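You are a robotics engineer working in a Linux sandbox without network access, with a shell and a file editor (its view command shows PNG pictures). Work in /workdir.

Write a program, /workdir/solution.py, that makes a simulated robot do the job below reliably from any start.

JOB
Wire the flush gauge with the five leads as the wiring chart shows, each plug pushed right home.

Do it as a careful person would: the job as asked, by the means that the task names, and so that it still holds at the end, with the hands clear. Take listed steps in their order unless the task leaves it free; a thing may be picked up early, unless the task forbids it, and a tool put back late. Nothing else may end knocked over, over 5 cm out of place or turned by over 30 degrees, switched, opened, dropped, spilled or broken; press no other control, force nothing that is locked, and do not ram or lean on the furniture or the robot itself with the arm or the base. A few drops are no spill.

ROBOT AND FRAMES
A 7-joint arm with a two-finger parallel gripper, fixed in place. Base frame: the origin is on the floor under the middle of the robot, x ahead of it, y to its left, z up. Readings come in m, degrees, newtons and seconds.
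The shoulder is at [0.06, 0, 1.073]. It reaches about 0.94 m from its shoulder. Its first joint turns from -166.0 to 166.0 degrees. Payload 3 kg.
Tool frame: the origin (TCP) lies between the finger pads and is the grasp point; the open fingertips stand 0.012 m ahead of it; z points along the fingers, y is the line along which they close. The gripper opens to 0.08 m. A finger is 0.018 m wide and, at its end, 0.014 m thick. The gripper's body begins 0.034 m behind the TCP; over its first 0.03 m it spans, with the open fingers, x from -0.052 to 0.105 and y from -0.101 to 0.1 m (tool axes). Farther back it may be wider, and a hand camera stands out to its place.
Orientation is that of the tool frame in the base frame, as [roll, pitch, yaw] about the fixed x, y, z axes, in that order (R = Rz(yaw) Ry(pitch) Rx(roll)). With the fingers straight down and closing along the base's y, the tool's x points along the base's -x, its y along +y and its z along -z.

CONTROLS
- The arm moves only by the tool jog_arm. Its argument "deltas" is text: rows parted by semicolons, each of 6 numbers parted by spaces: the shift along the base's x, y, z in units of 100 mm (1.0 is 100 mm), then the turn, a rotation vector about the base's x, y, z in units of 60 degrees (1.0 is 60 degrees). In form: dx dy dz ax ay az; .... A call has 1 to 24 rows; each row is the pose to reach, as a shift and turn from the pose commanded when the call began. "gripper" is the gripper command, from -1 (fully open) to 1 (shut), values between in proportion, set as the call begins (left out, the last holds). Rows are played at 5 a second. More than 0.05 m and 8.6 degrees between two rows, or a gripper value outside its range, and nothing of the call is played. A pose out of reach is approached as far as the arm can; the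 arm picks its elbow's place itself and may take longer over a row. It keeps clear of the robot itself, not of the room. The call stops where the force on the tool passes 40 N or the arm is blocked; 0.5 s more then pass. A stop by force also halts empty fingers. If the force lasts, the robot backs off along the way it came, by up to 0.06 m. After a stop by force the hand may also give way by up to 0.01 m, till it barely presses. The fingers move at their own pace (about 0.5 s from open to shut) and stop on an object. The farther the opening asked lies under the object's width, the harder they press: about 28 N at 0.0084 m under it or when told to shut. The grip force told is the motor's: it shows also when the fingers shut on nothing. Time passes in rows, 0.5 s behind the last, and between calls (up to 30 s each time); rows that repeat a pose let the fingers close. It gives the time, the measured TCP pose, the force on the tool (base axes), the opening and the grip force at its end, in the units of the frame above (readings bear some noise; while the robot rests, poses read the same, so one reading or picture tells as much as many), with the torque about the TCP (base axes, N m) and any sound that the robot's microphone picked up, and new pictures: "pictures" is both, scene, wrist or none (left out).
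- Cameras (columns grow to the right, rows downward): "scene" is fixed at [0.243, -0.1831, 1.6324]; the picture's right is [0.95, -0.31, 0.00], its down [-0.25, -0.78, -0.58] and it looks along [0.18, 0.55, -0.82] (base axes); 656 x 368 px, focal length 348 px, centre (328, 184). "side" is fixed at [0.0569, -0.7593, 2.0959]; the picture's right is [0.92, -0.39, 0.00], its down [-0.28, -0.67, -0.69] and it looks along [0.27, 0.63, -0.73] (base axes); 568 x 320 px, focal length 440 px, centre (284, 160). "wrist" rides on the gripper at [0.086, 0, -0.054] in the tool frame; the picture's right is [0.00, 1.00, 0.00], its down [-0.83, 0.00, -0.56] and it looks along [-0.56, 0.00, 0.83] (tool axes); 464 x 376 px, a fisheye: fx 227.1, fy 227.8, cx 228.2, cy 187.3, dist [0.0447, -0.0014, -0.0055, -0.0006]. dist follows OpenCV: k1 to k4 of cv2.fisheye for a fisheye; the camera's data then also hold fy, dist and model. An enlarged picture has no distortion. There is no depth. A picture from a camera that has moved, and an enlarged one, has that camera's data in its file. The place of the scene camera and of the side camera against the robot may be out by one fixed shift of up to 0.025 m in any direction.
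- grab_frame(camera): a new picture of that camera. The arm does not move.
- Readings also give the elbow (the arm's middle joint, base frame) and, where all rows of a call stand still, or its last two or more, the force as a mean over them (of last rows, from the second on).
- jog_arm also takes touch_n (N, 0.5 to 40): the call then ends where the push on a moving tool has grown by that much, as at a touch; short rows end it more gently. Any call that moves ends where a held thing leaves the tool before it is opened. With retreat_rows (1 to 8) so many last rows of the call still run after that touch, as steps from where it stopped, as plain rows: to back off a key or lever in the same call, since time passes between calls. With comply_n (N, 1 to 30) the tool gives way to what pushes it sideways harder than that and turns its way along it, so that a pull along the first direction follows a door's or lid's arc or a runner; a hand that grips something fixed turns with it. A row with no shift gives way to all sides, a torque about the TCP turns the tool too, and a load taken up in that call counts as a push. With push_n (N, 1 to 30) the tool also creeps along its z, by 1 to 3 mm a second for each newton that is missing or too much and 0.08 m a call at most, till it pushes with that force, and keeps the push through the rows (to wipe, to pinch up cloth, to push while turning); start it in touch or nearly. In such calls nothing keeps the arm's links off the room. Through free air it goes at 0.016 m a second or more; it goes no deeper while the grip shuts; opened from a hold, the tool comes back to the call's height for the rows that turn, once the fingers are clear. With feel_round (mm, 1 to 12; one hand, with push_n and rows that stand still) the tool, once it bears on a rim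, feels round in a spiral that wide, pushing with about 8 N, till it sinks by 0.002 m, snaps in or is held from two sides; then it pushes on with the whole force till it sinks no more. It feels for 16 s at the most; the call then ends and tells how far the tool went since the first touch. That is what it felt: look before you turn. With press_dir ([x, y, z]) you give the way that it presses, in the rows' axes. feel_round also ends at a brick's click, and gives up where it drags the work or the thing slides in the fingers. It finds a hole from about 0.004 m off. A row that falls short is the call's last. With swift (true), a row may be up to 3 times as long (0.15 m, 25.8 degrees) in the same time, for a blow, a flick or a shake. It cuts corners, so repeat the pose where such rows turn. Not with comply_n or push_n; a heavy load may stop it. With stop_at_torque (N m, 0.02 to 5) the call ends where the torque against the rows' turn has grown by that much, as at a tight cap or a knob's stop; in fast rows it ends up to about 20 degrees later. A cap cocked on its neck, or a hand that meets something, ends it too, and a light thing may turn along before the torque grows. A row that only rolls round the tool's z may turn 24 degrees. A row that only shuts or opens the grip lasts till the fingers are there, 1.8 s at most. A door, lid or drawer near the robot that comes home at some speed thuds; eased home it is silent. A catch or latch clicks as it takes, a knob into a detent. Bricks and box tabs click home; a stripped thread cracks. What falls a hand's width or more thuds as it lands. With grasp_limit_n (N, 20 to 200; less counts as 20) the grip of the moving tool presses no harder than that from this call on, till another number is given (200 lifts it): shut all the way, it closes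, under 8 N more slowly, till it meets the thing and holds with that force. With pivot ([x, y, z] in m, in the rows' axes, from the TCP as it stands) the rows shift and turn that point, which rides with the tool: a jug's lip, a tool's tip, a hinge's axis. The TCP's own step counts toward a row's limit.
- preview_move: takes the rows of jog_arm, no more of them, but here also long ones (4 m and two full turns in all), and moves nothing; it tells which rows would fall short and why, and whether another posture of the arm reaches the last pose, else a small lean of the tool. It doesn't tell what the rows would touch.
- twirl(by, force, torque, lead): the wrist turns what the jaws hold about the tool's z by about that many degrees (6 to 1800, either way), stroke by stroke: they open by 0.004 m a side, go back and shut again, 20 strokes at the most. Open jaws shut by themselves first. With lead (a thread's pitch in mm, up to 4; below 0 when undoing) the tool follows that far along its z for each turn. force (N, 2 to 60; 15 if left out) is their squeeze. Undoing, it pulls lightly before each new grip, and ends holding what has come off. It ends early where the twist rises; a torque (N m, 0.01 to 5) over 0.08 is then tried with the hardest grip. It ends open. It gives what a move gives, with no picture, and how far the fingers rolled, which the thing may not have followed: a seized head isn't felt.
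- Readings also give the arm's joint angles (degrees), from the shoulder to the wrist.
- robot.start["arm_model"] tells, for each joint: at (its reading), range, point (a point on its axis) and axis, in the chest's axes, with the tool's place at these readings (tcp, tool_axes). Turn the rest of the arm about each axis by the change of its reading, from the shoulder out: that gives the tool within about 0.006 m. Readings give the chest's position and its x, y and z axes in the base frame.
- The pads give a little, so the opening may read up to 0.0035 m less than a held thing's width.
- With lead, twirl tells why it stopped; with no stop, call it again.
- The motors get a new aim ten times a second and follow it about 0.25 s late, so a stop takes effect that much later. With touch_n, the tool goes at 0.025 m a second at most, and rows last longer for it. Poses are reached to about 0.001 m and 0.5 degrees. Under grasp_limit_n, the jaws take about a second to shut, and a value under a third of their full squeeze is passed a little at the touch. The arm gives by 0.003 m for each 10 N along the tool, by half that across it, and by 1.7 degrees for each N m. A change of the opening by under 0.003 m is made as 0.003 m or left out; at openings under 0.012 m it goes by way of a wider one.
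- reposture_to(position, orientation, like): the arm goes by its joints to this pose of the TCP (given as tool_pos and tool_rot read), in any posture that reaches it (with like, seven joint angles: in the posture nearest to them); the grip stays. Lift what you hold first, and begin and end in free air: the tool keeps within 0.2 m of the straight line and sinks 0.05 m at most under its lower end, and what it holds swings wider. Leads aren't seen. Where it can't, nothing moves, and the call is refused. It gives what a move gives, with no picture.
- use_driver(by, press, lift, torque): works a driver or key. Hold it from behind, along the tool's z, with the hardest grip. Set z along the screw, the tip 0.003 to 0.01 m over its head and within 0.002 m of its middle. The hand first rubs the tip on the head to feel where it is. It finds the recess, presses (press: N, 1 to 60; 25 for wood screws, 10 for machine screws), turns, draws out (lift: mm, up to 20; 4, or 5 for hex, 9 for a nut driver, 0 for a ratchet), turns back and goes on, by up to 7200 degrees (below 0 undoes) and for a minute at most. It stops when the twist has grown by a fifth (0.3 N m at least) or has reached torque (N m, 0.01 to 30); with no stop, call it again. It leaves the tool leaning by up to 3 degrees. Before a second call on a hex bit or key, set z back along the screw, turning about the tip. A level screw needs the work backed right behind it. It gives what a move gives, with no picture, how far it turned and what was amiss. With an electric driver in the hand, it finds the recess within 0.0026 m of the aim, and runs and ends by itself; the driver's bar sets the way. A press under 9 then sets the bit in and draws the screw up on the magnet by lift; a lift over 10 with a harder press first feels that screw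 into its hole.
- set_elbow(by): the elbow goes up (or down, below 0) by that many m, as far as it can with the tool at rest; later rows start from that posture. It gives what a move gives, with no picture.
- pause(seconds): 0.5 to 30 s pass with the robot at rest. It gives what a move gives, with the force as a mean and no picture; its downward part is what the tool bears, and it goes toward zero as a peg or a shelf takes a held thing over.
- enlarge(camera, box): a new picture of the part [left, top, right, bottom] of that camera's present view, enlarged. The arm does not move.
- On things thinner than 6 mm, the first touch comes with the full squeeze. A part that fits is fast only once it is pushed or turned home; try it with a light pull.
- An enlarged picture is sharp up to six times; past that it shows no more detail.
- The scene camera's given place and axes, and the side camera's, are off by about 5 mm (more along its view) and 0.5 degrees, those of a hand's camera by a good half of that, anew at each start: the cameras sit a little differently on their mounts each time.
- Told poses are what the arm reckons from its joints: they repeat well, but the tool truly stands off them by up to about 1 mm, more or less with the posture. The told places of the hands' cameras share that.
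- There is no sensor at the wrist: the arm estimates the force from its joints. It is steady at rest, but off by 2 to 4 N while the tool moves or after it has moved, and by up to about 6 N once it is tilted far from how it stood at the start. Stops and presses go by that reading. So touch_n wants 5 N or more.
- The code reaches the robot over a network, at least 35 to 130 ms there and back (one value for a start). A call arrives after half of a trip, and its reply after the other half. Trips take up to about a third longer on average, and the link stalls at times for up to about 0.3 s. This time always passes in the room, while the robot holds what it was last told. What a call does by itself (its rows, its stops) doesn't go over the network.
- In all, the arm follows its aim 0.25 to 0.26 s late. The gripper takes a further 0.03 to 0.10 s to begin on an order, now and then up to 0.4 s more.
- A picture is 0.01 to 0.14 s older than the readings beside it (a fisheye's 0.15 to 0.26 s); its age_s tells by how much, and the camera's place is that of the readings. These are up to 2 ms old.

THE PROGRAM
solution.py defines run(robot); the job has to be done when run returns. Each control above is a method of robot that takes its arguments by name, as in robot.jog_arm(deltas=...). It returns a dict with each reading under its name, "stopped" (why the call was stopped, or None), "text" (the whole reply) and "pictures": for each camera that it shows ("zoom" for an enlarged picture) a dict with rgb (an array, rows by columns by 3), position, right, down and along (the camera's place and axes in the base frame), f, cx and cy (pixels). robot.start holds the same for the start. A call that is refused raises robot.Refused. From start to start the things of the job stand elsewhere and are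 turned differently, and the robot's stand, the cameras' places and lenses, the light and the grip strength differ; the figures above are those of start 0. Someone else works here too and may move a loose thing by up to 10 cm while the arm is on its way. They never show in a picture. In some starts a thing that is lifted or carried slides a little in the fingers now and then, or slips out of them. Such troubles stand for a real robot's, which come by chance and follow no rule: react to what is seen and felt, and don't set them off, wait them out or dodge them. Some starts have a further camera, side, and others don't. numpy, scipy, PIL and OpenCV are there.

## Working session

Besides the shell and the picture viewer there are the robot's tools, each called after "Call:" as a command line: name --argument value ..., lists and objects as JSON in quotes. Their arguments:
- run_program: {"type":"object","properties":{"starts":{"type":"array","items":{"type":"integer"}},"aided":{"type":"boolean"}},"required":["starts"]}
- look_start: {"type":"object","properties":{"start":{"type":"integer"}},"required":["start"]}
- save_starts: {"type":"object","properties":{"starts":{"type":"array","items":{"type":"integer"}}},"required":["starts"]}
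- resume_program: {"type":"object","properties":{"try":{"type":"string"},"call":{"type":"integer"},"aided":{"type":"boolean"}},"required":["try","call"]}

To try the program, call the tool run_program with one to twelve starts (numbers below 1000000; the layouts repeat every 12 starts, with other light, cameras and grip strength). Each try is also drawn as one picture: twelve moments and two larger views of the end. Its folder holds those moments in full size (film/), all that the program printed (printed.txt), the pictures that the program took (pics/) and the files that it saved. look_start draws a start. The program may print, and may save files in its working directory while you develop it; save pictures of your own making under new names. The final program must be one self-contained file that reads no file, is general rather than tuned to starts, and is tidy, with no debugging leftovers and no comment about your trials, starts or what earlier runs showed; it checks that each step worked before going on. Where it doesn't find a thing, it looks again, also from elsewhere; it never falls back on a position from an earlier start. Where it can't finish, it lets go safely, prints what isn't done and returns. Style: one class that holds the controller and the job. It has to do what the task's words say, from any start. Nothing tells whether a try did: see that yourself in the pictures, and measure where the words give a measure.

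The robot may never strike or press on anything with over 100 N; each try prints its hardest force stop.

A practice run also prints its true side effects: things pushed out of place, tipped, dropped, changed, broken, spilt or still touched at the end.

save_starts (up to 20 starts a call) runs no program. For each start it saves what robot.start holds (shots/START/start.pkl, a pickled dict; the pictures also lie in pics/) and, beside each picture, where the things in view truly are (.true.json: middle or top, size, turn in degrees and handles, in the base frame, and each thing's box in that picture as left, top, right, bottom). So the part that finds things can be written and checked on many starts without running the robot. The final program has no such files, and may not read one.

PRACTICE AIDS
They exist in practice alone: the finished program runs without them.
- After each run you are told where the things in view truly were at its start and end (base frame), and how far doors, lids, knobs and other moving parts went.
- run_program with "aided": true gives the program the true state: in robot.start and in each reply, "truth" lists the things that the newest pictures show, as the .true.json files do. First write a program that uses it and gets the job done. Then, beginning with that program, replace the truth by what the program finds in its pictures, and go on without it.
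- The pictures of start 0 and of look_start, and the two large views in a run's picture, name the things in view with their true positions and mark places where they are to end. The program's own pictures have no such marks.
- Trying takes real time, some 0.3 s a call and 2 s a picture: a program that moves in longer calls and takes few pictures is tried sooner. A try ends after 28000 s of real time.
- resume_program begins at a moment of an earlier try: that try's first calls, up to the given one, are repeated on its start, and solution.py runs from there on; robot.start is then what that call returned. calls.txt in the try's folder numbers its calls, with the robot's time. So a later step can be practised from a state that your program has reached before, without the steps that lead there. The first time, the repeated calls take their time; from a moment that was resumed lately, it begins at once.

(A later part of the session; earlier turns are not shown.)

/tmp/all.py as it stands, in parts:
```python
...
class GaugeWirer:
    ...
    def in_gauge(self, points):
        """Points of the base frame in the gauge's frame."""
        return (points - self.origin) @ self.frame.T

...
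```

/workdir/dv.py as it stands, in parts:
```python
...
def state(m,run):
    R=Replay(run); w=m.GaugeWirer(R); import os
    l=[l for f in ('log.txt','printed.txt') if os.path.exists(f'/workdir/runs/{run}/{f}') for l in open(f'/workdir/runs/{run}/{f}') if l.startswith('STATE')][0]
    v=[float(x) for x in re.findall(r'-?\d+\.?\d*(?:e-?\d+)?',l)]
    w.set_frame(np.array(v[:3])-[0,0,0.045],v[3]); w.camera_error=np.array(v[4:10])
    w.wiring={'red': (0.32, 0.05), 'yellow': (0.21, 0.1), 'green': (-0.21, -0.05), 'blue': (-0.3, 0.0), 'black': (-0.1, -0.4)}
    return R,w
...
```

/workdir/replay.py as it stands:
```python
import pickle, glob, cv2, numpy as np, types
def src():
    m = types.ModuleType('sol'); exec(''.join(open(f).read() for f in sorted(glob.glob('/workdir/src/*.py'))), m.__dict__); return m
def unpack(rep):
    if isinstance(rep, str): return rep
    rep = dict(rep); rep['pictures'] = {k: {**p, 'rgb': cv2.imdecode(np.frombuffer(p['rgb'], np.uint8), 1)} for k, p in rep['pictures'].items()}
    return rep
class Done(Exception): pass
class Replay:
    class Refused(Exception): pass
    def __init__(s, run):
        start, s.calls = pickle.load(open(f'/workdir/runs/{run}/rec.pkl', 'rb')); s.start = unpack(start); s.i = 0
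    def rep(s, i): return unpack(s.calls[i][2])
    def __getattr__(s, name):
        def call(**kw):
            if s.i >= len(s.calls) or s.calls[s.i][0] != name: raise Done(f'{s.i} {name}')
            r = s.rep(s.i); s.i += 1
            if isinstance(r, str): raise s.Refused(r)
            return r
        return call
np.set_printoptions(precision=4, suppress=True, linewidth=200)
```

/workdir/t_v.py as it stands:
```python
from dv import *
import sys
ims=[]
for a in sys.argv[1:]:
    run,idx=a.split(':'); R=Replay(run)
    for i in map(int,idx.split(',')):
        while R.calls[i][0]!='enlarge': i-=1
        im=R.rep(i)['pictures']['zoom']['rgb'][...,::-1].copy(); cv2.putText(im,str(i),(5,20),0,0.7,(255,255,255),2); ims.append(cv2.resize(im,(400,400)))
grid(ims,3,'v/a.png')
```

Call:
run_program --starts '[1,3,4,9]' --aided true

```text
start 1: the program ran to its end; ended at 1507 s after 636 calls; force stops 1, the hardest at 40 N; side effects: none; picture: runs/025_start1/film.png
truly, at the start (base frame, m): red lead middle [0.32, 0.344, 0.743]; red plug middle [0.355, 0.637, 0.747], turned -5.0 degrees; red plug middle [0.304, 0.05, 0.747], turned 174.0 degrees; yellow lead middle [0.344, 0.413, 0.743]; yellow plug middle [0.304, 0.705, 0.747], turned 7.0 degrees; yellow plug middle [0.387, 0.121, 0.747], turned -172.0 degrees; green lead middle [0.426, 0.363, 0.743]; green plug middle [0.41, 0.659, 0.747], turned 3.0 degrees; green plug middle [0.444, 0.068, 0.747], turned -177.0 degrees; blue lead middle [0.497, 0.193, 0.743]; blue plug middle [0.468, 0.488, 0.747], turned 6.0 degrees; blue plug middle [0.526, -0.101, 0.747], turned -174.0 degrees; black lead middle [0.556, 0.346, 0.743]; black plug middle [0.578, 0.641, 0.746], turned -4.0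 degrees; black plug middle [0.534, 0.051, 0.746], turned 176.0 degrees; wiring chart middle [0.895, 0.329, 0.946], turned -90.0 degrees
truly, at the end (base frame, m): red lead middle [0.326, 0.349, 0.743]; red plug middle [0.351, 0.643, 0.748], turned -8.0 degrees; red plug middle [0.302, 0.054, 0.748], turned 173.0 degrees; yellow lead middle [0.438, 0.498, 0.756]; yellow plug middle [0.587, 0.55, 0.785], turned -90.0 degrees; yellow plug middle [0.587, 0.44, 0.785], turned -89.0 degrees; green lead middle [0.435, 0.212, 0.756]; green plug middle [0.587, 0.13, 0.785], turned -90.0 degrees; green plug middle [0.587, 0.29, 0.785], turned -90.0 degrees; blue lead middle [0.466, 0.152, 0.76]; blue plug middle [0.586, 0.04, 0.785], turned -90.0 degrees; blue plug middle [0.587, 0.34, 0.785], turned -89.0 degrees; black lead middle [0.458, 0.134, 0.762]; black plug middle [0.586, 0.24, 0.786], turned 90.0 degrees; black plug middle [0.465, 0.001, 0.749], turned 10.0 degrees; wiring chart middle [0.895, 0.329, 0.946], turned -90.0 degrees
Trying again: the black plug cannot be taken as it lies
Trying again: the black plug cannot be taken as it lies
Trying again: the black plug did not go home
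Trying again: the black plug did not go home
Trying again: the black plug did not go home
Trying again: the black plug stands on its edge
Trying again: the black plug stands on its edge
Stopped: CAP
Not done: the red lead has 0 of its 2 plugs in.
Not done: the black lead has 1 of its 2 plugs in.

start 3: the program ran to its end; ended at 1577 s after 662 calls; force stops 0; side effects: none; picture: runs/025_start3/film.png
truly, at the start (base frame, m): red lead middle [0.361, 0.194, 0.743]; red plug middle [0.358, 0.49, 0.747], turned 1.0 degrees; red plug middle [0.364, -0.101, 0.747], turned -180.0 degrees; yellow lead middle [0.456, 0.277, 0.743]; yellow plug middle [0.424, 0.568, 0.747], turned 6.0 degrees; yellow plug middle [0.491, -0.008, 0.747], turned -156.0 degrees; green lead middle [0.477, 0.121, 0.743]; green plug middle [0.466, 0.414, 0.748], turned -2.0 degrees; green plug middle [0.487, -0.172, 0.747], turned -175.0 degrees; blue lead middle [0.558, 0.206, 0.743]; blue plug middle [0.578, 0.501, 0.747], turned -4.0 degrees; blue plug middle [0.538, -0.09, 0.747], turned 176.0 degrees; black lead middle [0.589, 0.082, 0.743]; black plug middle [0.593, 0.377, 0.746], turned -1.0 degrees; black plug middle [0.584, -0.214, 0.746], turned 179.0 degrees
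truly, at the end (base frame, m): red lead middle [0.36, 0.194, 0.743]; red plug middle [0.358, 0.49, 0.748], turned 1.0 degrees; red plug middle [0.364, -0.102, 0.748], turned -180.0 degrees; yellow lead middle [0.536, 0.321, 0.757]; yellow plug middle [0.637, 0.45, 0.785], turned -91.0 degrees; yellow plug middle [0.637, 0.34, 0.785], turned -90.0 degrees; green lead middle [0.485, 0.112, 0.756]; green plug middle [0.637, 0.03, 0.785], turned -90.0 degrees; green plug middle [0.637, 0.19, 0.785], turned -90.0 degrees; blue lead middle [0.5, 0.095, 0.754]; blue plug middle [0.637, 0.24, 0.785], turned -90.0 degrees; blue plug middle [0.637, -0.06, 0.785], turned -90.0 degrees; black lead middle [0.501, 0.146, 0.758]; black plug middle [0.636, 0.14, 0.787], turned 89.0 degrees; black plug middle [0.47, -0.041, 0.751], turned -63.0 degrees; wiring chart middle [0.965, 0.186, 0.946], turned -86.0 degrees
Trying again: the yellow plug did not go home
Trying again: the black plug cannot be taken as it lies
Trying again: the black plug stands on its edge
Trying again: the black plug stands on its edge
Trying again: the black plug did not go home
Trying again: the black plug is no longer where it was
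Trying again: the black plug stands on its edge
Stopped: CAP
Not done: the red lead has 0 of its 2 plugs in.
Not done: the black lead has 1 of its 2 plugs in.

start 4: the program ran to its end; ended at 1241 s after 514 calls; force stops 0; side effects: none; picture: runs/025_start4/film.png
truly, at the start (base frame, m): red lead middle [0.338, 0.403, 0.743]; red plug middle [0.291, 0.695, 0.747], turned 10.0 degrees; red plug middle [0.384, 0.111, 0.747], turned -174.0 degrees; yellow lead middle [0.444, 0.424, 0.743]; yellow plug middle [0.398, 0.716, 0.747], turned 10.0 degrees; yellow plug middle [0.5, 0.133, 0.747], turned -173.0 degrees; green lead middle [0.356, 0.143, 0.743]; green plug middle [0.385, 0.438, 0.747], turned -4.0 degrees; green plug middle [0.337, -0.152, 0.747], turned 175.0 degrees; blue lead middle [0.4, 0.285, 0.743]; blue plug middle [0.403, 0.58, 0.747], turned -1.0 degrees; blue plug middle [0.396, -0.011, 0.747], turned 179.0 degrees; black lead middle [0.483, 0.354, 0.743]; black plug middle [0.514, 0.645, 0.746], turned -3.0 degrees; black plug middle [0.443, 0.063, 0.746], turned 173.0 degrees
truly, at the end (base frame, m): red lead middle [0.442, 0.46, 0.764]; red plug middle [0.537, 0.61, 0.785], turned -90.0 degrees; red plug middle [0.537, 0.34, 0.785], turned -90.0 degrees; yellow lead middle [0.387, 0.456, 0.755]; yellow plug middle [0.537, 0.5, 0.785], turned -90.0 degrees; yellow plug middle [0.537, 0.39, 0.785], turned -90.0 degrees; green lead middle [0.4, 0.121, 0.761]; green plug middle [0.537, 0.08, 0.785], turned 90.0 degrees; green plug middle [0.537, 0.24, 0.785], turned -91.0 degrees; blue lead middle [0.402, 0.155, 0.756]; blue plug middle [0.537, 0.29, 0.785], turned -90.0 degrees; blue plug middle [0.537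, -0.01, 0.785], turned -90.0 degrees; black lead middle [0.404, 0.042, 0.755]; black plug middle [0.536, -0.11, 0.785], turned -90.0 degrees; black plug middle [0.536, 0.191, 0.785], turned -91.0 degrees

start 9: the program ran to its end; ended at 1519 s after 593 calls; force stops 0; side effects: none; picture: runs/025_start9/film.png
truly, at the start (base frame, m): red lead middle [0.282, 0.198, 0.743]; red plug middle [0.29, 0.494, 0.747], turned -2.0 degrees; red plug middle [0.273, -0.098, 0.747], turned 178.0 degrees; yellow lead middle [0.36, 0.348, 0.743]; yellow plug middle [0.39, 0.643, 0.747], turned -6.0 degrees; yellow plug middle [0.333, 0.054, 0.747], turned 174.0 degrees; green lead middle [0.458, 0.275, 0.743]; green plug middle [0.407, 0.565, 0.747], turned 11.0 degrees; green plug middle [0.523, -0.012, 0.747], turned -166.0 degrees; blue lead middle [0.397, 0.182, 0.743]; blue plug middle [0.395, 0.477, 0.747], turned 0.0 degrees; blue plug middle [0.4, -0.114, 0.747], turned -180.0 degrees; black lead middle [0.494, 0.093, 0.742]; black plug middle [0.489, 0.387, 0.746], turned 1.0 degrees; black plug middle [0.497, -0.201, 0.746], turned -179.0 degrees
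truly, at the end (base frame, m): red lead middle [0.375, 0.242, 0.754]; red plug middle [0.536, 0.29, 0.784], turned -97.0 degrees; red plug middle [0.357, 0.358, 0.748], turned -167.0 degrees; yellow lead middle [0.392, 0.389, 0.754]; yellow plug middle [0.537, 0.45, 0.785], turned -90.0 degrees; yellow plug middle [0.537, 0.34, 0.785], turned -90.0 degrees; green lead middle [0.283, 0.201, 0.743]; green plug middle [0.235, 0.274, 0.75], turned 154.0 degrees; green plug middle [0.294, 0.414, 0.748], turned -163.0 degrees; blue lead middle [0.413, 0.054, 0.765]; blue plug middle [0.536, 0.24, 0.784], turned -89.0 degrees; blue plug middle [0.537, -0.06, 0.785], turned -90.0 degrees; black lead middle [0.318, 0.102, 0.751]; black plug middle [0.407, 0.276, 0.751], turned 66.0 degrees; black plug middle [0.383, -0.118, 0.752], turned 73.0 degrees; wiring chart middle [0.857, 0.317, 0.946], turned -87.0 degrees
Trying again: the green lead was stopped on its way
Trying again: the black lead is caught
Trying again: the black plug did not go home
Trying again: the red plug did not go home
Stopped: CAP
Not done: the red lead has 1 of its 2 plugs in.
Not done: the green lead has 0 of its 2 plugs in.
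Not done: the black lead has 0 of its 2 plugs in.
```

```bash
cd /workdir; for s in 1 3; do echo == $s; python lg.py 025_start$s; done
```

```text
== 1
#44 t63 fetch black <G(-57,-165,12) h90 l0 o19 ->-0>
#53 t127 draw_out landing (-210,-50,7)
#82 t172 connect blue <G(-134,147,16) h95 l14 o23 ->-0>
#88 t234 draw_out landing (-130,10,7)
#121 t276 connect blue <G(-137,43,16) h95 l14 o23 ->0>
#137 t323 scan plugged 2 MISSED bla(-179,-297,7) h-57 t90
#153 t331 connect green <G(-194,319,16) h95 l14 o23 ->-0.21>
#159 t395 draw_out landing (-180,50,7)
#192 t437 connect green <G(-238,83,17) h95 l0 o23 ->-0.05>
#224 t496 connect black <G(-187,-356,15) h50 l7 o28 ->-0>
#224 aim TROUBLE the black plug cannot be taken as it lies | at (-187,-356,65) w0.0274
#228 t524 scan plugged 4 MISSED bla(-179,-297,7) h-57 t90
#244 t534 connect yellow <G(-299,367,16) h95 l14 o23 ->0.21>
#250 t600 draw_out landing (-130,-160,7)
#283 t647 replug yellow <G(-19,210,54) h0 l14 o23 ->0.21>
! #287 (-47,209,54) h1 l14 F[-0, 0, -2.6] w0.0136 pop
#288 t708 draw_out landing (-220,-30,7)
#320 t751 connect yellow <G(-219,-112,16) h-95 l14 o23 ->0>
#352 t810 connect black <G(-188,-357,15) h50 l7 o28 ->-0>
#352 aim TROUBLE the black plug cannot be taken as it lies | at (-189,-357,64) w0.0278
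#372 t846 connect black <G(-170,-299,17) h120 l0 o28 ->-0>
#378 t907 draw_out landing (-190,-510,7)
! #390 (-39,-100,50) h-0 l1 F[-2, -0, -2.1] w0.018 stopped in row 5: the force on the tool passed its limit at 40 N (the readings are from after the stop)
#391 t932 push False at (-39,-100,50) F[-1, -1, 1.2] w0.018
#378 plug_in TROUBLE the black plug did not go home | at (-66,-100,49) w0.018
#417 t979 connect black <G(-144,21,16) h20 l14 o28 ->-0>
#423 t1045 draw_out landing (-130,-510,7)
#455 t1088 connect black <G(-111,-470,17) h-60 l28 o28 ->-0>
#466 t1117 push False at (-27,-399,55) F[0, 0, -0.5] w0.0182
#461 plug_in TROUBLE the black plug did not go home | at (-55,-399,55) w0.0182
! #469 (-78,-422,61) h-0 l27 F[0, 1, -2.1] w0.0182 OUT OF REACH
#469 carry TROUBLE what was held did not get to its place | at (-78,-422,61) w0.0182
! #470 (-77,-421,53) h-0 l27 F[-0, -1, -1.8] w0.0182 OUT OF REACH
#475 t1149 scan plugged 7 MISSED bla(-77,-442,10) h166 t101 FALSE <black(-65,-434,7) h-4 s0.70>
#491 t1156 connect black <G(-77,-433,17) h-5 l28 o28 ->-0>
#503 t1202 push False at (-31,-404,41) F[-19, 0, -8.0] w0.0182
#497 plug_in TROUBLE the black plug did not go home | at (-51,-403,43) w0.0182
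#528 t1245 connect black <G(-109,-489,17) h30 l28 o28 ->-0>
#528 connect TROUBLE the black plug stands on its edge | at (-114,-492,17) w0.0123
#552 t1283 replug black <G(-18,-100,55) h0 l14 o28 ->-0>
! #556 (-46,-99,54) h-0 l14 F[0, 0, -0.3] w0.018 pop
#557 t1344 draw_out landing (-140,-450,7)
#589 t1387 connect black <G(-96,-364,17) h20 l28 o28 ->-0>
#589 connect TROUBLE the black plug stands on its edge | at (-100,-367,16) w0.0122
#613 t1425 replug black <G(-16,-100,55) h0 l14 o28 ->-0>
! #617 (-43,-100,54) h-0 l14 F[-0, 0, -1.8] w0.018 pop
#618 t1486 draw_out landing (-200,-450,7)
#1 work TROUBLE CAP | at (-15,-100,104) w0.027
== 3
#44 t61 fetch black <G(-68,-254,12) h90 l0 o20 ->-0>
#52 t124 draw_out landing (-240,-10,7)
#65 t159 scan plugged 0 MISSED bla(-196,-365,9) h-165 t90 FALSE <black(-193,-352,7) h110 s0.64>
#81 t166 connect blue <G(-116,-327,16) h-95 l14 o23 ->-0>
#87 t226 draw_out landing (-130,40,7)
#119 t267 connect blue <G(-134,89,16) h95 l14 o23 ->0>
#135 t315 scan plugged 2 MISSED bla(-196,-365,9) h-168 t90 FALSE <black(-194,-351,7) h110 s0.65>
#151 t322 connect yellow <G(-230,327,16) h95 l14 o23 ->0.21>
#157 t386 draw_out landing (-130,-210,7)
#174 t421 scan plugged 3 MISSED bla(-196,-365,9) h-172 t90 FALSE <black(-194,-351,7) h110 s0.65>
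#190 t428 connect yellow <G(-126,-277,19) h-90 l21 o23 ->0>
! #204 (-21,100,46) h0 l41 F[-0, -1, 0.0] w0.0135 stopped in row 5: it sank and bears again, or is held from two sides
#205 t461 push False at (-20,100,46) F[-1, -0, 0.5] w0.0135
#198 plug_in TROUBLE the yellow plug did not go home | at (-47,100,46) w0.0135
#214 t500 scan plugged 3 MISSED bla(-196,-365,9) h-172 t90
#230 t505 connect yellow <G(-86,274,16) h-0 l14 o23 ->0>
#245 t551 scan plugged 4 MISSED bla(-196,-365,9) h-172 t90 FALSE <black(-193,-353,7) h110 s0.64>
#261 t558 connect black <G(-237,-359,15) h-20 l7 o28 ->-0>
#267 t618 draw_out landing (-250,-490,7)
#295 t669 connect green <G(-163,-411,16) h-85 l14 o23 ->-0.05>
#301 t733 draw_out landing (-130,-410,7)
#334 t776 connect green <G(-93,-502,15) h-85 l7 o23 ->-0.21>
#366 t832 connect black <G(-134,82,16) h-20 l14 o28 ->-0>
#366 aim TROUBLE the black plug cannot be taken as it lies | at (-134,82,65) w0.0279
#386 t864 connect black <G(-214,-422,16) h-90 l14 o28 ->-0>
#392 t930 draw_out landing (-130,-510,7)
! #405 (-24,-100,56) h1 l12 F[-2, 0, -0.3] w0.018 stopped in row 5: it sank and bears again, or is held from two sides
#425 t983 connect black <G(-144,-447,17) h170 l28 o28 ->-0>
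#425 connect TROUBLE the black plug stands on its edge | at (-152,-446,17) w0.0123
#449 t1022 replug black <G(-18,-100,54) h-0 l14 o28 ->-0>
! #453 (-46,-99,54) h0 l14 F[1, 2, -0.2] w0.0183 pop
#454 t1083 draw_out landing (-190,-510,7)
#486 t1129 connect black <G(-200,-427,17) h185 l28 o28 ->-0>
#486 connect TROUBLE the black plug stands on its edge | at (-201,-427,16) w0.0123
#510 t1169 replug black <G(-16,-100,54) h-0 l14 o28 ->-0>
! #514 (-44,-99,54) h-0 l14 F[1, 1, -0.7] w0.0183 pop
#515 t1229 draw_out landing (-150,-450,7)
! #527 (-19,-100,56) h1 l12 F[-2, -1, 0.5] w0.0183 stopped in row 5: it sank and bears again, or is held from two sides
#528 t1254 push False at (-19,-100,56) F[-3, -1, 1.2] w0.0183
#515 plug_in TROUBLE the black plug did not go home | at (-46,-99,56) w0.0183
#555 t1298 connect black <G(-136,-129,16) h-35 l14 o28 ->-0>
#561 t1360 draw_out landing (-210,-440,7)
! #573 (-24,-99,56) h-0 l16 F[-1, 1, -1.3] w0.0183 stopped in row 5: it sank and bears again, or is held from two sides
#595 t1418 connect black <G(-226,-349,17) h170 l28 o28 ->-0>
#595 aim TROUBLE the black plug is no longer where it was | at (-226,-349,67) w0.0273
#615 t1454 connect black <G(-226,-351,17) h170 l28 o28 ->-0>
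#615 connect TROUBLE the black plug stands on its edge | at (-226,-351,17) w0.0123
#639 t1494 replug black <G(-19,-100,53) h-0 l19 o28 ->-0>
! #643 (-47,-100,52) h-0 l19 F[0, 0, 1.2] w0.0183 pop
#644 t1554 draw_out landing (-170,-390,7)
#1 work TROUBLE CAP | at (-18,-100,103) w0.0273
```

```bash
cd /workdir && for s in 4 9; do echo == $s; python lg.py 025_start$s; done
```

```text
== 4
#44 t66 connect black <G(-112,-227,16) h-95 l14 o28 ->-0>
#50 t132 draw_out landing (-130,-510,7)
#83 t184 connect black <G(-130,-527,17) h-90 l28 o28 ->-0>
#114 t244 connect yellow <G(-155,425,16) h100 l14 o23 ->0.21>
#120 t310 draw_out landing (-130,-210,7)
#153 t352 replug yellow <G(-19,210,54) h0 l14 o23 ->0.21>
! #157 (-47,209,53) h0 l14 F[-0, 0, 0.5] w0.0137 pop
#158 t412 draw_out landing (-250,-20,7)
#190 t460 connect yellow <G(-247,-10,16) h-65 l14 o23 ->0>
#221 t523 connect red <G(-263,405,16) h100 l14 o23 ->0.32>
#227 t586 draw_out landing (-250,-0,7)
#259 t632 connect red <G(-270,-46,16) h270 l14 o23 ->0.05>
#292 t697 connect blue <G(-152,277,17) h85 l0 o23 ->0>
#298 t763 draw_out landing (-130,-300,7)
#331 t809 replug blue <G(-28,0,54) h0 l-0 o23 ->0>
! #337 (-56,0,55) h-0 l0 F[-0, 3, 1.7] w0.0137 pop
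#338 t870 draw_out landing (-130,-240,7)
#370 t915 connect blue <G(-141,-321,16) h-100 l14 o23 ->-0>
#402 t973 fetch green <G(-201,124,12) h75 l0 o20 ->-0.05>
#408 t1038 draw_out landing (-170,-460,7)
#437 t1082 connect green <G(-229,52,16) h50 l14 o23 ->-0.21>
#443 t1143 draw_out landing (-250,10,7)
#475 t1187 connect green <G(-255,36,16) h95 l14 o23 ->-0.05>
#1 t1241 work
== 9
#44 t66 fetch black <G(-58,-318,14) h-45 l18 o32 ->-0>
#49 t123 draw_out landing (-130,-90,7)
#79 t168 connect green <G(-143,298,15) h95 l7 o23 ->-0.21>
! #92 (-208,-53,433) h-70 l14 F[0, 0, 0.3] w0.0138 OUT OF REACH
#85 draw_out TROUBLE the green lead was stopped on its way | at (-208,-53,433) w0.0138
! #93 (-207,-54,433) h-70 l14 F[0, 0, 0.1] w0.0138 OUT OF REACH
#93 carry TROUBLE what was held did not get to its place | at (-207,-54,433) w0.0138
! #94 (-207,-54,431) h-70 l14 F[-0, 0, 0.1] w0.0138 OUT OF REACH
! #103 (-207,-54,431) h-70 l14 F[-0, 0, 0.3] w0.0338 thud
#120 t269 connect blue <G(-155,-353,15) h-90 l7 o23 ->-0>
#126 t331 draw_out landing (-130,20,7)
#158 t374 connect blue <G(-118,95,16) h90 l14 o23 ->0>
#189 t431 connect black <G(-130,-265,16) h110 l14 o28 ->-0>
! #196 (-138,-265,183) h112 l14 F[-0, -0, -2.2] w0.0182 TOUCH
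! #198 (-141,-264,230) h112 l14 F[1, -0, -5.5] w0.0182 TOUCH
#195 hoist TROUBLE the black lead is caught | at (-142,-265,170) w0.0182
#210 t483 gap -0 2.8
#207 t501 scan plugged 2 SUSPECTS {-0.3: np.float64(0.0027999999999999262)}
#225 t506 replug blue <G(-19,-300,53) h0 l7 o23 ->-0>
! #229 (-49,-300,53) h0 l7 F[0, 0, -0.2] w0.0138 pop
#255 t565 connect black <G(-131,-205,16) h110 l14 o28 ->-0>
#261 t626 draw_out landing (-130,-450,7)
#293 t671 replug black <G(-18,-100,54) h0 l14 o28 ->-0>
! #299 (-45,-100,56) h-0 l14 F[-0, -0, -0.7] w0.0182 pop
#300 t733 draw_out landing (-130,-390,7)
! #312 (-21,-100,60) h-1 l11 F[-3, -0, -1.1] w0.0182 stopped in row 5: it sank and bears again, or is held from two sides
#313 t757 push False at (-21,-100,59) F[-2, 0, -0.8] w0.0182
#300 plug_in TROUBLE the black plug did not go home | at (-48,-100,60) w0.0182
#339 t804 connect yellow <G(-163,401,16) h85 l14 o23 ->0.21>
#345 t871 draw_out landing (-130,-210,7)
#378 t914 connect yellow <G(-128,-266,15) h-90 l7 o23 ->0>
#410 t972 connect black <G(-92,-359,16) h15 l14 o28 ->-0>
#416 t1033 draw_out landing (-200,-510,7)
#447 t1082 connect black <G(-207,-444,15) h-100 l7 o28 ->-0>
#453 t1144 draw_out landing (-190,-440,7)
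#483 t1192 connect red <G(-263,254,16) h90 l14 o23 ->0.32>
#489 t1252 draw_out landing (-190,-50,7)
! #501 (-22,318,51) h1 l13 F[-2, -0, 0.9] w0.0138 stopped in row 5: it sank and bears again, or is held from two sides
#502 t1276 push False at (-19,318,50) F[-0, 0, 0.4] w0.0138
#489 plug_in TROUBLE the red plug did not go home | at (-47,319,50) w0.0138
#531 t1323 connect red <G(-137,351,16) h-10 l14 o23 ->0.05>
#537 t1389 draw_out landing (-130,-220,7)
#570 t1436 replug red <G(-20,50,53) h0 l14 o23 ->0.05>
! #574 (-47,50,53) h-0 l14 F[-2, 0, 0.4] w0.0139 pop
#575 t1495 draw_out landing (-170,150,7)
#1 work TROUBLE CAP | at (-15,49,101) w0.023
```

```bash
cd /workdir && python - <<'EOF'
import re
for s in (1,3,4,9):
    print('==',s); L=open(f'runs/025_start{s}/log.txt').read().split('\n')
    for k,l in enumerate(L):
        if ' in_hand ' in l:
            g=re.search(r'#(\d+).* in_hand <(\w+)\(([-\d.]+),([-\d.]+),([-\d.]+)\) h\S+ p([-\d.]+) s([\d.]+)> from <\w+\(([-\d.]+),([-\d.]+),([-\d.]+)\).*TRUE \w+\(([-\d]+),([-\d]+),([-\d]+)\) h(\S+) t(\d+)',l)
            n,c,x,y,z,p,sc,x0,y0,z0,tx,ty,tz,th,tt=g.groups()
            nxt=' '.join(L[k+1:k+8]); res='ok' if 'push True' in nxt.split('scan')[0] else 'FAIL'
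            print(n,c[:3],'fit dx %.1f dz %.1f p %s s%s'%(float(x)-float(x0),float(z)-45,p,sc),'| true dx %.1f dy %.0f dz %d p %d h%s'%(float(tx)+1.5-float(x0),float(ty)-float(y0),int(tz)-45,int(tt)-90,th),res,'feel' if 'sank' in nxt else '')
EOF
```

```text
== 1
98 blu fit dx 10.1 dz -1.6 p 0.8 s0.43 | true dx 0.7 dy 1 dz 1 p 5 h0 ok feel
130 blu fit dx 0.0 dz 2.5 p -8.0 s0.46 | true dx -1.3 dy 1 dz 1 p 0 h1 ok feel
169 gre fit dx 9.1 dz -1.9 p -0.3 s0.42 | true dx -1.3 dy 1 dz 1 p 2 h0 ok 
201 gre fit dx 10.9 dz -6.2 p 8.7 s0.50 | true dx -0.3 dy 1 dz 1 p 0 h0 ok feel
260 yel fit dx -5.2 dz 2.9 p -3.5 s0.56 | true dx 0.7 dy 0 dz 1 p 1 h1 ok 
297 yel fit dx 11.2 dz -2.6 p -3.3 s0.40 | true dx -0.3 dy -1 dz 0 p 0 h1 ok feel
329 yel fit dx -0.4 dz -0.2 p -17.5 s0.38 | true dx -3.3 dy -1 dz 1 p -1 h0 ok 
387 bla fit dx 10.0 dz 1.5 p 8.5 s0.62 | true dx -0.2 dy 1 dz 5 p 15 h-179 FAIL 
433 bla fit dx 10.2 dz 3.3 p -21.5 s0.43 | true dx -0.2 dy 0 dz 1 p 3 h-180 ok feel
463 bla fit dx 10.0 dz 8.4 p -10.0 s0.36 | true dx -12.2 dy 0 dz 2 p 10 h-180 FAIL 
499 bla fit dx 5.8 dz -5.8 p 23.0 s0.57 | true dx 6.8 dy 1 dz -3 p 36 h179 FAIL 
566 bla fit dx 11.2 dz 2.7 p -22.5 s0.51 | true dx -2.2 dy 1 dz 1 p 1 h-179 ok feel
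627 bla fit dx 5.0 dz -2.3 p 1.5 s0.53 | true dx -1.2 dy 1 dz 1 p -1 h-180 ok feel
== 3
96 blu fit dx 0.7 dz 0.9 p 2.2 s0.65 | true dx -0.3 dy 0 dz 1 p 1 h0 ok feel
128 blu fit dx -2.2 dz 1.0 p -0.8 s0.50 | true dx -1.3 dy 0 dz 0 p 0 h0 ok feel
167 yel fit dx -3.6 dz 1.6 p -2.8 s0.60 | true dx -1.3 dy 0 dz 0 p 0 h0 ok feel
201 yel fit dx 7.7 dz -1.6 p 6.8 s0.51 | true dx 18.7 dy 0 dz 3 p 23 h23 FAIL feel
238 yel fit dx 2.6 dz -0.8 p 1.5 s0.59 | true dx -1.3 dy 0 dz 0 p 0 h0 ok 
311 gre fit dx 0.2 dz -0.1 p -1.0 s0.54 | true dx -0.3 dy 0 dz 0 p 0 h0 ok feel
343 gre fit dx -2.8 dz 2.8 p -2.5 s0.56 | true dx -0.3 dy 0 dz 1 p 0 h0 ok feel
402 bla fit dx -0.4 dz 0.4 p -0.7 s0.67 | true dx 0.8 dy 0 dz 0 p 0 h-180 ok feel
463 bla fit dx 6.6 dz -1.1 p -0.3 s0.53 | true dx -0.2 dy 0 dz 1 p -3 h-180 ok feel
524 bla fit dx -0.4 dz 1.7 p -5.0 s0.67 | true dx 0.8 dy 0 dz 2 p -4 h-180 FAIL feel
570 bla fit dx 11.2 dz 6.7 p -12.0 s0.48 | true dx 0.8 dy 0 dz 0 p 1 h-180 ok feel
653 bla fit dx 2.6 dz -0.2 p -9.0 s0.59 | true dx 0.8 dy 0 dz 2 p -4 h-180 ok feel
== 4
60 bla fit dx 9.9 dz 3.5 p -22.5 s0.56 | true dx -0.2 dy 1 dz 1 p 0 h0 ok feel
91 bla fit dx 4.8 dz 6.5 p -22.3 s0.31 | true dx 0.8 dy 0 dz 0 p 0 h0 ok feel
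130 yel fit dx 0.8 dz 0.6 p 0.7 s0.61 | true dx 0.7 dy 1 dz 0 p 0 h1 ok 
167 yel fit dx 3.3 dz -0.3 p 1.5 s0.55 | true dx 1.7 dy 0 dz 0 p 0 h0 ok 
198 yel fit dx 3.7 dz -1.1 p 1.5 s0.56 | true dx -0.3 dy 1 dz 0 p 0 h0 ok 
236 red fit dx 3.6 dz -0.4 p 1.8 s0.52 | true dx 0.7 dy 1 dz 1 p 0 h0 ok 
269 red fit dx -6.4 dz 3.2 p -4.0 s0.44 | true dx -0.3 dy 0 dz 0 p 0 h0 ok 
308 blu fit dx -1.0 dz 1.5 p -0.3 s0.63 | true dx -0.3 dy 0 dz 1 p 0 h1 ok 
347 blu fit dx 1.6 dz -0.7 p 0.8 s0.71 | true dx 0.7 dy 0 dz 0 p 0 h0 ok feel
379 blu fit dx -1.4 dz 1.0 p -1.7 s0.54 | true dx 0.7 dy -1 dz 0 p 0 h0 ok 
452 gre fit dx 1.5 dz 0.1 p 0.0 s0.46 | true dx -0.3 dy -1 dz 1 p 0 h-179 ok 
484 gre fit dx 1.4 dz -0.6 p 0.7 s0.54 | true dx -0.3 dy 0 dz 0 p 0 h1 ok 
== 9
135 blu fit dx -6.1 dz -0.7 p -25.5 s0.39 | true dx 1.7 dy 0 dz 1 p -1 h0 ok 
166 blu fit dx 9.5 dz -1.5 p -0.8 s0.36 | true dx -1.3 dy 0 dz 0 p 3 h0 ok 
232 blu fit dx -8.0 dz 5.3 p -8.8 s0.37 | true dx 1.7 dy 0 dz -1 p 3 h-1 ok feel
270 bla fit dx 11.2 dz 2.0 p -24.0 s0.55 | true dx 0.8 dy -1 dz 0 p 0 h-180 ok feel
309 bla fit dx 4.0 dz -1.5 p 0.0 s0.53 | true dx 0.8 dy 0 dz 0 p -1 h-180 FAIL feel
355 yel fit dx 4.2 dz -1.3 p 4.7 s0.49 | true dx 0.7 dy 0 dz 0 p 2 h0 ok feel
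387 yel fit dx 3.6 dz 0.5 p -4.7 s0.44 | true dx 0.7 dy 0 dz 1 p -1 h0 ok 
498 red fit dx 11.2 dz -1.3 p 6.5 s0.38 | true dx -0.3 dy 0 dz 0 p 6 h0 FAIL feel
547 red fit dx -1.6 dz 0.9 p 0.7 s0.50 | true dx 0.7 dy 0 dz 0 p 2 h-3 ok feel
584 red fit dx 10.3 dz -2.7 p 6.7 s0.48 | true dx 0.7 dy 0 dz 0 p 4 h-6 ok 
```

```bash
cd /workdir && python lg.py 025_start3 87 135 f; python lg.py 025_start3 515 531 f;  python lg.py 025_start9 300 316 f; python lg.py 025_start9 489 505 f; python t_v.py 025_start1:100,132,389,435,465 025_start3:98,203,404 025_start9:500
```

```text
#87-94 t226 draw_out landing (-130,40,7)
#96-98 t233 in_hand <blue(-43.5,-300.0,45.9) h-0.0 p2.2 s0.65> from <blue(-44.2,-300.0,45.0) h-0.0 s0.00> TRUE blu(-46,-300,46) h0 t91
! #98 (-26.6,-299.8,52.4) h-0 l14 F[-2.9, 1.3, -0.5] w0.0138 TOUCH
! #99 (-19.3,-299.8,52.5) h-0 l13 F[-3.3, 0.7, -1.9] w0.0138 stopped in row 5: it sank and bears again, or is held from two sides snap
#100-100 t241 push True at (-19.3,-299.8,52.5) F[-3.3, 0.7, -1.9] w0.0138
#103-116 t261 scan bla(-230,-361,-20) bla(-192,-356,110) blu(-134,92,95) gre(-189,176,90) gre(-163,-414,-85) red(-297,251,90) red(-290,-342,-90) yel(-230,330,95) yel(-164,-253,-70) plugged 1
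#119 t267 CHOICE connect blue <G(-134,89,16) h95 l14 o23 ->0.0>
#119-121 t269 sight <blue(-134.2,93.5,7.2) h94.4 s0.74> from <blue(-134.0,92.0,7.2) h95.0 s0.93> TRUE blu(-136,91,8) h94 t90
#121-125 t277 take at (-134.4,90.7,16.0) F[0.1, 1.1, 0.6] w0.0138
#128-130 t285 in_hand <blue(-46.4,-0.0,46.0) h-0.0 p-0.8 s0.50> from <blue(-44.2,-0.0,45.0) h-0.0 s0.00> TRUE blu(-47,0,45) h0 t90
! #130 (-26.5,-0.0,53.4) h-0 l15 F[-4.3, -2.4, 0.1] w0.0138 TOUCH
! #131 (-18.9,0.1,53.6) h0 l14 F[-4.0, -1.6, -1.6] w0.0138 stopped in row 5: it sank and bears again, or is held from two sides snap
#132-132 t294 push True at (-18.9,0.1,53.6) F[-4.0, -1.6, -1.6] w0.0138
#135-148 t315 scan bla(-224,-359,-10) bla(-194,-351,110) gre(-163,-414,-85) gre(-189,176,90) red(-297,251,90) red(-290,-342,-90) yel(-230,330,95) yel(-164,-253,-70) plugged 2 MISSED bla(-196,-365,9) h-168 t90 FALSE <black(-194.0,-351.0,7.2) h110.0 s0.65>
#515-522 t1229 draw_out landing (-150,-450,7)
#524-526 t1236 in_hand <black(-43.7,-100.0,46.7) h-0.0 p-5.0 s0.67> from <black(-43.3,-100.0,45.0) h-0.0 s0.00> TRUE bla(-44,-100,47) h-180 t86
! #526 (-21.5,-100.0,54.7) h0 l14 F[-2.1, -0.7, -1.2] w0.0183 TOUCH
! #527 (-19.6,-100.3,56.5) h1 l12 F[-2.5, -1.2, 0.5] w0.0183 stopped in row 5: it sank and bears again, or is held from two sides
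! #528 (-19.6,-100.3,56.7) h1 l11 F[-2.6, -0.7, 0.0] w0.0183 TOUCH
! #529 (-19.5,-100.3,56.8) h1 l11 F[-3.8, -1.5, 1.2] w0.0183 TOUCH
#528-530 t1254 push False at (-19.5,-100.3,56.8) F[-3.8, -1.5, 1.2] w0.0183
#530-531 t1257 pull_out
#515-531 plug_in TROUBLE the black plug did not go home | at (-46.7,-99.9,56.3) w0.0183
#531-539 t1272 lay at (-136.8,-139.7,66.9) F[-1.1, -0.7, -1.6] w0.0432
#531-539 t1272 put_away
#300-307 t733 draw_out landing (-130,-390,7)
#309-311 t740 in_hand <black(-39.3,-100.0,43.5) h0.0 s0.53> from <black(-43.3,-100.0,45.0) h0.0 s0.00> TRUE bla(-44,-100,45) h-180 t89
! #311 (-25.6,-100.6,56.4) h-0 l13 F[-3.7, 0.1, 1.3] w0.0182 TOUCH
! #312 (-21.6,-100.6,60.0) h-1 l11 F[-3.2, -0.1, -1.1] w0.0182 stopped in row 5: it sank and bears again, or is held from two sides
! #313 (-21.5,-100.7,60.2) h-1 l11 F[-2.7, 0.3, -2.8] w0.0182 TOUCH
! #314 (-21.7,-100.7,59.9) h-0 l11 F[-2.6, 0.8, -0.8] w0.0182 TOUCH
#313-315 t757 push False at (-21.7,-100.7,59.9) F[-2.6, 0.8, -0.8] w0.0182
#315-316 t761 pull_out
#300-316 plug_in TROUBLE the black plug did not go home | at (-48.5,-100.4,60.2) w0.0182
#316-323 t777 lay at (-128.2,29.7,70.5) F[-1.4, 0.1, -1.0] w0.0432
#316-323 t777 put_away
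#489-496 t1252 draw_out landing (-190,-50,7)
#498-500 t1259 in_hand <red(-33.0,320.0,43.7) h0.0 p6.5 s0.38> from <red(-44.2,320.0,45.0) h0.0 s0.00> TRUE red(-46,320,45) h0 t96
! #500 (-26.9,320.6,52.7) h-0 l14 F[-2.3, -0.9, -0.4] w0.0138 TOUCH
! #501 (-22.7,318.5,51.6) h1 l13 F[-2.6, -0.3, 0.9] w0.0138 stopped in row 5: it sank and bears again, or is held from two sides
! #502 (-22.4,318.7,51.6) h1 l12 F[-2.7, -1.2, 0.3] w0.0138 TOUCH
! #503 (-19.6,318.8,50.4) h1 l12 F[-0.8, 0.9, 0.4] w0.0138 TOUCH
#502-504 t1276 push False at (-19.6,318.8,50.4) F[-0.8, 0.9, 0.4] w0.0138
#504-505 t1280 pull_out
#489-505 plug_in TROUBLE the red plug did not go home | at (-47.8,319.1,50.3) w0.0138
#505-515 t1296 lay at (-137.5,329.2,68.9) F[-2.0, -0.2, -1.7] w0.0388
#505-515 t1296 put_away
```

View /workdir/v/a.png

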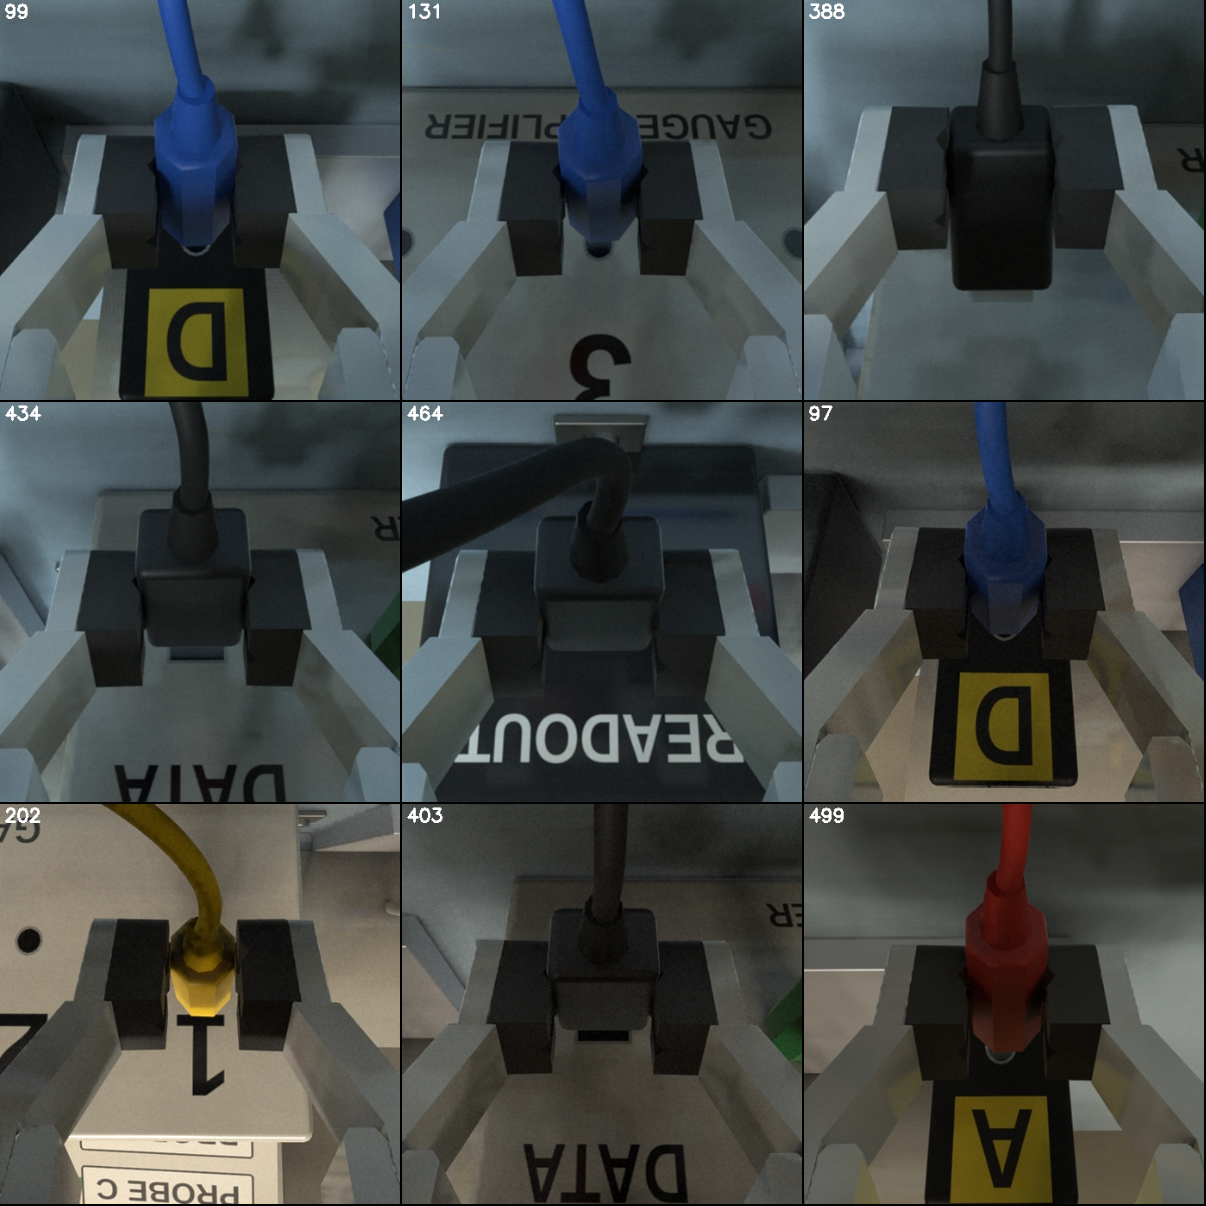

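```bash
cd /workdir && cat > t_ins.py <<'EOF'
"""per insertion: where the hand stood at each call, relative to its first pose before the socket"""
from dv import *; import sys,glob,os
m=src()
for pat in sys.argv[1:]:
  for d in sorted(glob.glob('runs/'+pat)):
    run=os.path.basename(d); R,w=state(m,run); print('==',run)
    for l in open(d+'/log.txt'):
        g=re.match(r'#(\d+)-(\d+) .* enter',l)
        if not g: continue
        a=int(g.group(1)); i=a-1
        while 'tool_pos' not in R.calls[i][2]: i-=1
        p0=w.in_gauge(np.array(R.calls[i][2]['tool_pos']))*1000; s='%d L%.0f l%.0f:'%(a,p0[1],R.calls[i][2]['tool_rot'][1])
        for k in range(a,a+4):
            n,kw,r=R.calls[k]
            if 'gripper' in kw or not ('touch_n' in kw or 'feel_round' in kw): break
            p=w.in_gauge(np.array(r['tool_pos']))*1000-p0
            s+=' %s(%.1f,%.1f,%.1f)%s'%('FEEL' if 'feel_round' in kw else 'T%d'%kw['touch_n'],p[0]-28,p[1],p[2],'*' if 'snap' in (r.get('heard') or '') else '' if r['stopped'] else 'f')
        print(s if '*' in s else s+'  FAIL')
EOF
python t_ins.py '024*' '025_start[34]'
```

```text
== 024_start0
97 L-300 l14: T8(-7.8,0.3,-0.6)f T20(-0.6,-0.1,-0.3)*
128 L-0 l28: T8(-6.9,-0.0,-0.9)f T20(0.0,0.3,-1.4)*
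164 L-100 l14: T8(-9.0,0.4,0.1) FEEL(-1.8,0.1,0.6)*
192 L-400 l28: T8(-9.1,0.2,-0.4) FEEL(-1.6,-0.1,0.3)*
229 L-210 l14: T8(-8.1,0.1,-0.4)f T20(-0.8,-0.0,-0.2)*
258 L-50 l14: T8(-7.0,-0.3,-0.2)f T20(0.6,-0.0,-0.3)*
292 L210 l14: T8(-7.2,0.2,0.0)f T20(0.4,0.1,-0.1)*
320 L100 l14: T8(-6.8,-0.3,-0.9)f T20(0.6,-0.1,-1.0)*
518 L210 l14: T8(-9.3,0.1,0.0) FEEL(0.5,0.4,0.6)*
548 L100 l14: T8(-8.4,0.9,-0.2) FEEL(1.4,-0.1,-0.6)*
582 L318 l27: T8(-8.0,0.2,0.1) FEEL(-0.5,0.1,0.2)*
612 L51 l14: T8(-6.3,-0.9,0.5)f T20(1.5,-1.0,-0.1)*
771 L210 l14: T8(-8.8,-0.1,0.9) FEEL(-0.5,-0.3,1.1)*
== 024_start10
95 L-210 l14: T8(-5.7,0.3,0.4)f T20(0.2,0.4,0.0)f T26(8.6,0.2,-0.7)*
125 L-49 l14: T8(-7.1,-1.1,-1.0)f T20(0.4,-0.9,-0.8)*
161 L-300 l14: T8(-5.3,0.1,-1.1)f T20(2.0,-0.1,-1.1)*
189 L0 l-0: T8(-7.3,-0.3,-0.8)f T20(-0.0,-0.2,-1.0)*
247 L210 l14: T8(-6.3,-0.3,-0.7)f T20(1.2,-0.0,-0.7)*
280 L210 l14: T8(-8.2,-0.1,-0.6)f T20(-0.9,-0.4,-0.6)*
308 L100 l14: T8(-5.7,0.2,-0.9)f T20(1.7,0.1,-0.9)*
421 L-100 l14: T8(-7.3,0.5,-0.3) FEEL(-5.1,-1.4,4.7) T20(-4.9,-1.1,4.8) T26(-4.2,-0.6,4.8)  FAIL
485 L318 l20: T8(-6.4,-0.6,-0.6)f T20(1.4,-0.3,-0.7)*
513 L50 l28: T8(-6.5,0.5,-0.3)f T20(0.5,0.7,-0.3)*
== 024_start2
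134 L-50 l14: T8(-6.2,-0.2,-0.2)f T20(1.3,-0.2,-0.4)*
163 L-211 l0: T8(-4.9,0.0,0.4)f T20(2.2,0.0,0.2)*
199 L-300 l14: T8(-7.6,-1.0,-0.7)f T20(-0.3,-1.1,-0.4)*
227 L0 l14: T8(-9.0,-0.8,-0.5) FEEL(1.0,-1.5,-1.0)*
344 L210 l14: T8(-7.1,-0.3,-0.2)f T20(0.9,-0.4,-0.1)*
372 L100 l14: T8(-7.1,-0.4,0.0)f T20(0.0,-0.4,0.2)*
440 L-100 l14: T8(-9.5,-0.2,-0.1) FEEL(0.0,-1.1,0.6)*
509 L-400 l28: T8(-5.7,0.2,-0.6)f T20(-5.5,-0.2,-0.7) T26(-5.5,-0.3,-0.4)  FAIL
543 L-400 l28: T8(-7.8,0.2,-0.9) FEEL(-6.6,-1.6,4.8)f T20(-6.5,-2.0,4.7) T26(-6.6,-2.1,4.7)  FAIL
579 L-400 l32: T8(-9.5,-0.5,0.4) FEEL(-1.9,-0.7,0.9)*
614 L318 l27: T8(-7.1,0.3,0.0)f T20(0.3,0.0,0.2)*
648 L318 l27: T8(-7.1,0.6,-2.3)f T20(-0.8,0.6,-2.2)*
676 L50 l28: T8(-7.2,-0.4,0.0) FEEL(0.5,0.0,0.7)*
== 024_start7
61 L-100 l14: T8(-9.4,0.1,0.2) FEEL(-2.4,0.5,0.9)*
89 L-400 l28: T8(-10.3,-0.2,-0.6) FEEL(-0.6,0.6,1.1)*
125 L-300 l14: T8(-5.7,0.6,1.0)f T20(1.3,0.5,1.1)*
153 L-1 l0: T8(-7.4,1.4,-0.2)f T20(-0.2,1.2,-0.4)*
190 L210 l14: T8(-7.8,0.7,-1.9)f T20(-0.8,1.1,-1.7)*
219 L100 l0: T8(-6.1,0.6,-0.3)f T20(0.9,0.8,-0.4)*
257 L-50 l14: T8(-10.1,0.8,0.6) FEEL(-5.3,1.5,-2.5) T20(-5.3,1.5,-2.3) T26(-3.5,1.5,-3.7)  FAIL
300 L-50 l7: T8(-5.7,0.0,-0.5)f T20(0.9,0.6,-0.5)*
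329 L-210 l14: T8(-5.8,0.7,-0.3)f T20(1.6,0.6,-0.6)*
364 L321 l14: T8(-7.5,-0.2,-0.9)f T20(-0.3,0.2,-0.7)*
393 L51 l14: T8(-6.4,-0.1,-0.5) T20(-0.3,0.0,-0.6)*
569 L210 l14: T8(-8.2,0.2,0.8)f T20(-1.1,0.6,1.1)*
597 L100 l28: T8(-7.4,0.5,-1.2)f T20(-0.1,1.0,-0.9)*
== 025_start3
98 L-300 l14: T8(-7.4,-0.1,0.1) FEEL(-0.1,-0.1,0.2)*
130 L-0 l14: T8(-7.1,0.2,-0.3) FEEL(0.5,0.3,-0.1)*
169 L210 l14: T8(-8.3,-0.1,-0.4) FEEL(-0.6,0.3,0.0)*
203 L100 l41: T8(-27.1,0.1,-0.5) FEEL(2.4,-0.3,-1.4) T20(2.5,-0.1,-1.7) T26(3.9,-0.2,-2.0)  FAIL
240 L100 l14: T8(-6.6,0.4,0.3)f T20(0.3,0.5,0.1)*
313 L-50 l14: T8(-8.4,-0.1,0.1) FEEL(-0.4,-0.1,0.7)*
345 L-210 l7: T8(-7.6,0.2,-1.3) FEEL(0.1,0.1,-1.1)*
404 L-100 l14: T8(-8.4,-0.4,-0.1) FEEL(-6.0,-1.0,1.8) T20(-2.5,-0.5,1.7)*
465 L-100 l15: T8(-10.5,-0.6,0.1) FEEL(-1.9,-0.2,0.3)*
526 L-100 l14: T8(-7.6,-0.4,0.3) FEEL(-5.7,-0.7,2.1) T20(-5.7,-0.7,2.3) T26(-5.6,-0.7,2.4)  FAIL
572 L-100 l19: T8(-8.1,-0.2,-0.3) FEEL(-5.1,-0.3,3.0) T20(-4.1,-0.1,3.0) T26(-1.5,-0.2,2.9)*
655 L-100 l19: T8(-11.2,0.1,0.1) FEEL(-2.2,0.1,0.5)*
== 025_start4
62 L-99 l14: T8(-7.2,-0.6,-1.2) FEEL(-0.6,0.2,-0.3)*
93 L-400 l28: T8(-8.1,-0.1,0.2) FEEL(-1.1,0.2,1.6)*
132 L210 l14: T8(-6.8,-0.3,-0.6)f T20(0.8,-0.1,-0.8)*
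169 L210 l14: T8(-7.3,-0.2,-0.4)f T20(-0.1,-0.2,-0.4)*
200 L101 l14: T8(-6.7,-0.4,-0.2)f T20(0.9,-0.4,-0.3)*
238 L320 l14: T8(-6.9,-0.4,-0.6)f T20(0.4,-0.2,-0.5)*
271 L50 l14: T8(-7.4,1.0,-0.6)f T20(0.6,0.5,-0.6)*
310 L-0 l0: T8(-7.1,0.2,-0.5)f T20(0.3,0.3,-0.6)*
349 L0 l-0: T8(-7.3,-0.2,-0.4) FEEL(0.4,-0.2,-0.2)*
381 L-300 l14: T8(-7.4,0.8,0.3)f T20(-0.1,0.7,0.3)*
454 L-210 l14: T8(-6.8,0.8,-0.5)f T20(0.9,0.8,-0.5)*
486 L-50 l14: T8(-6.0,-0.2,0.0)f T20(1.0,0.1,0.1)*
```

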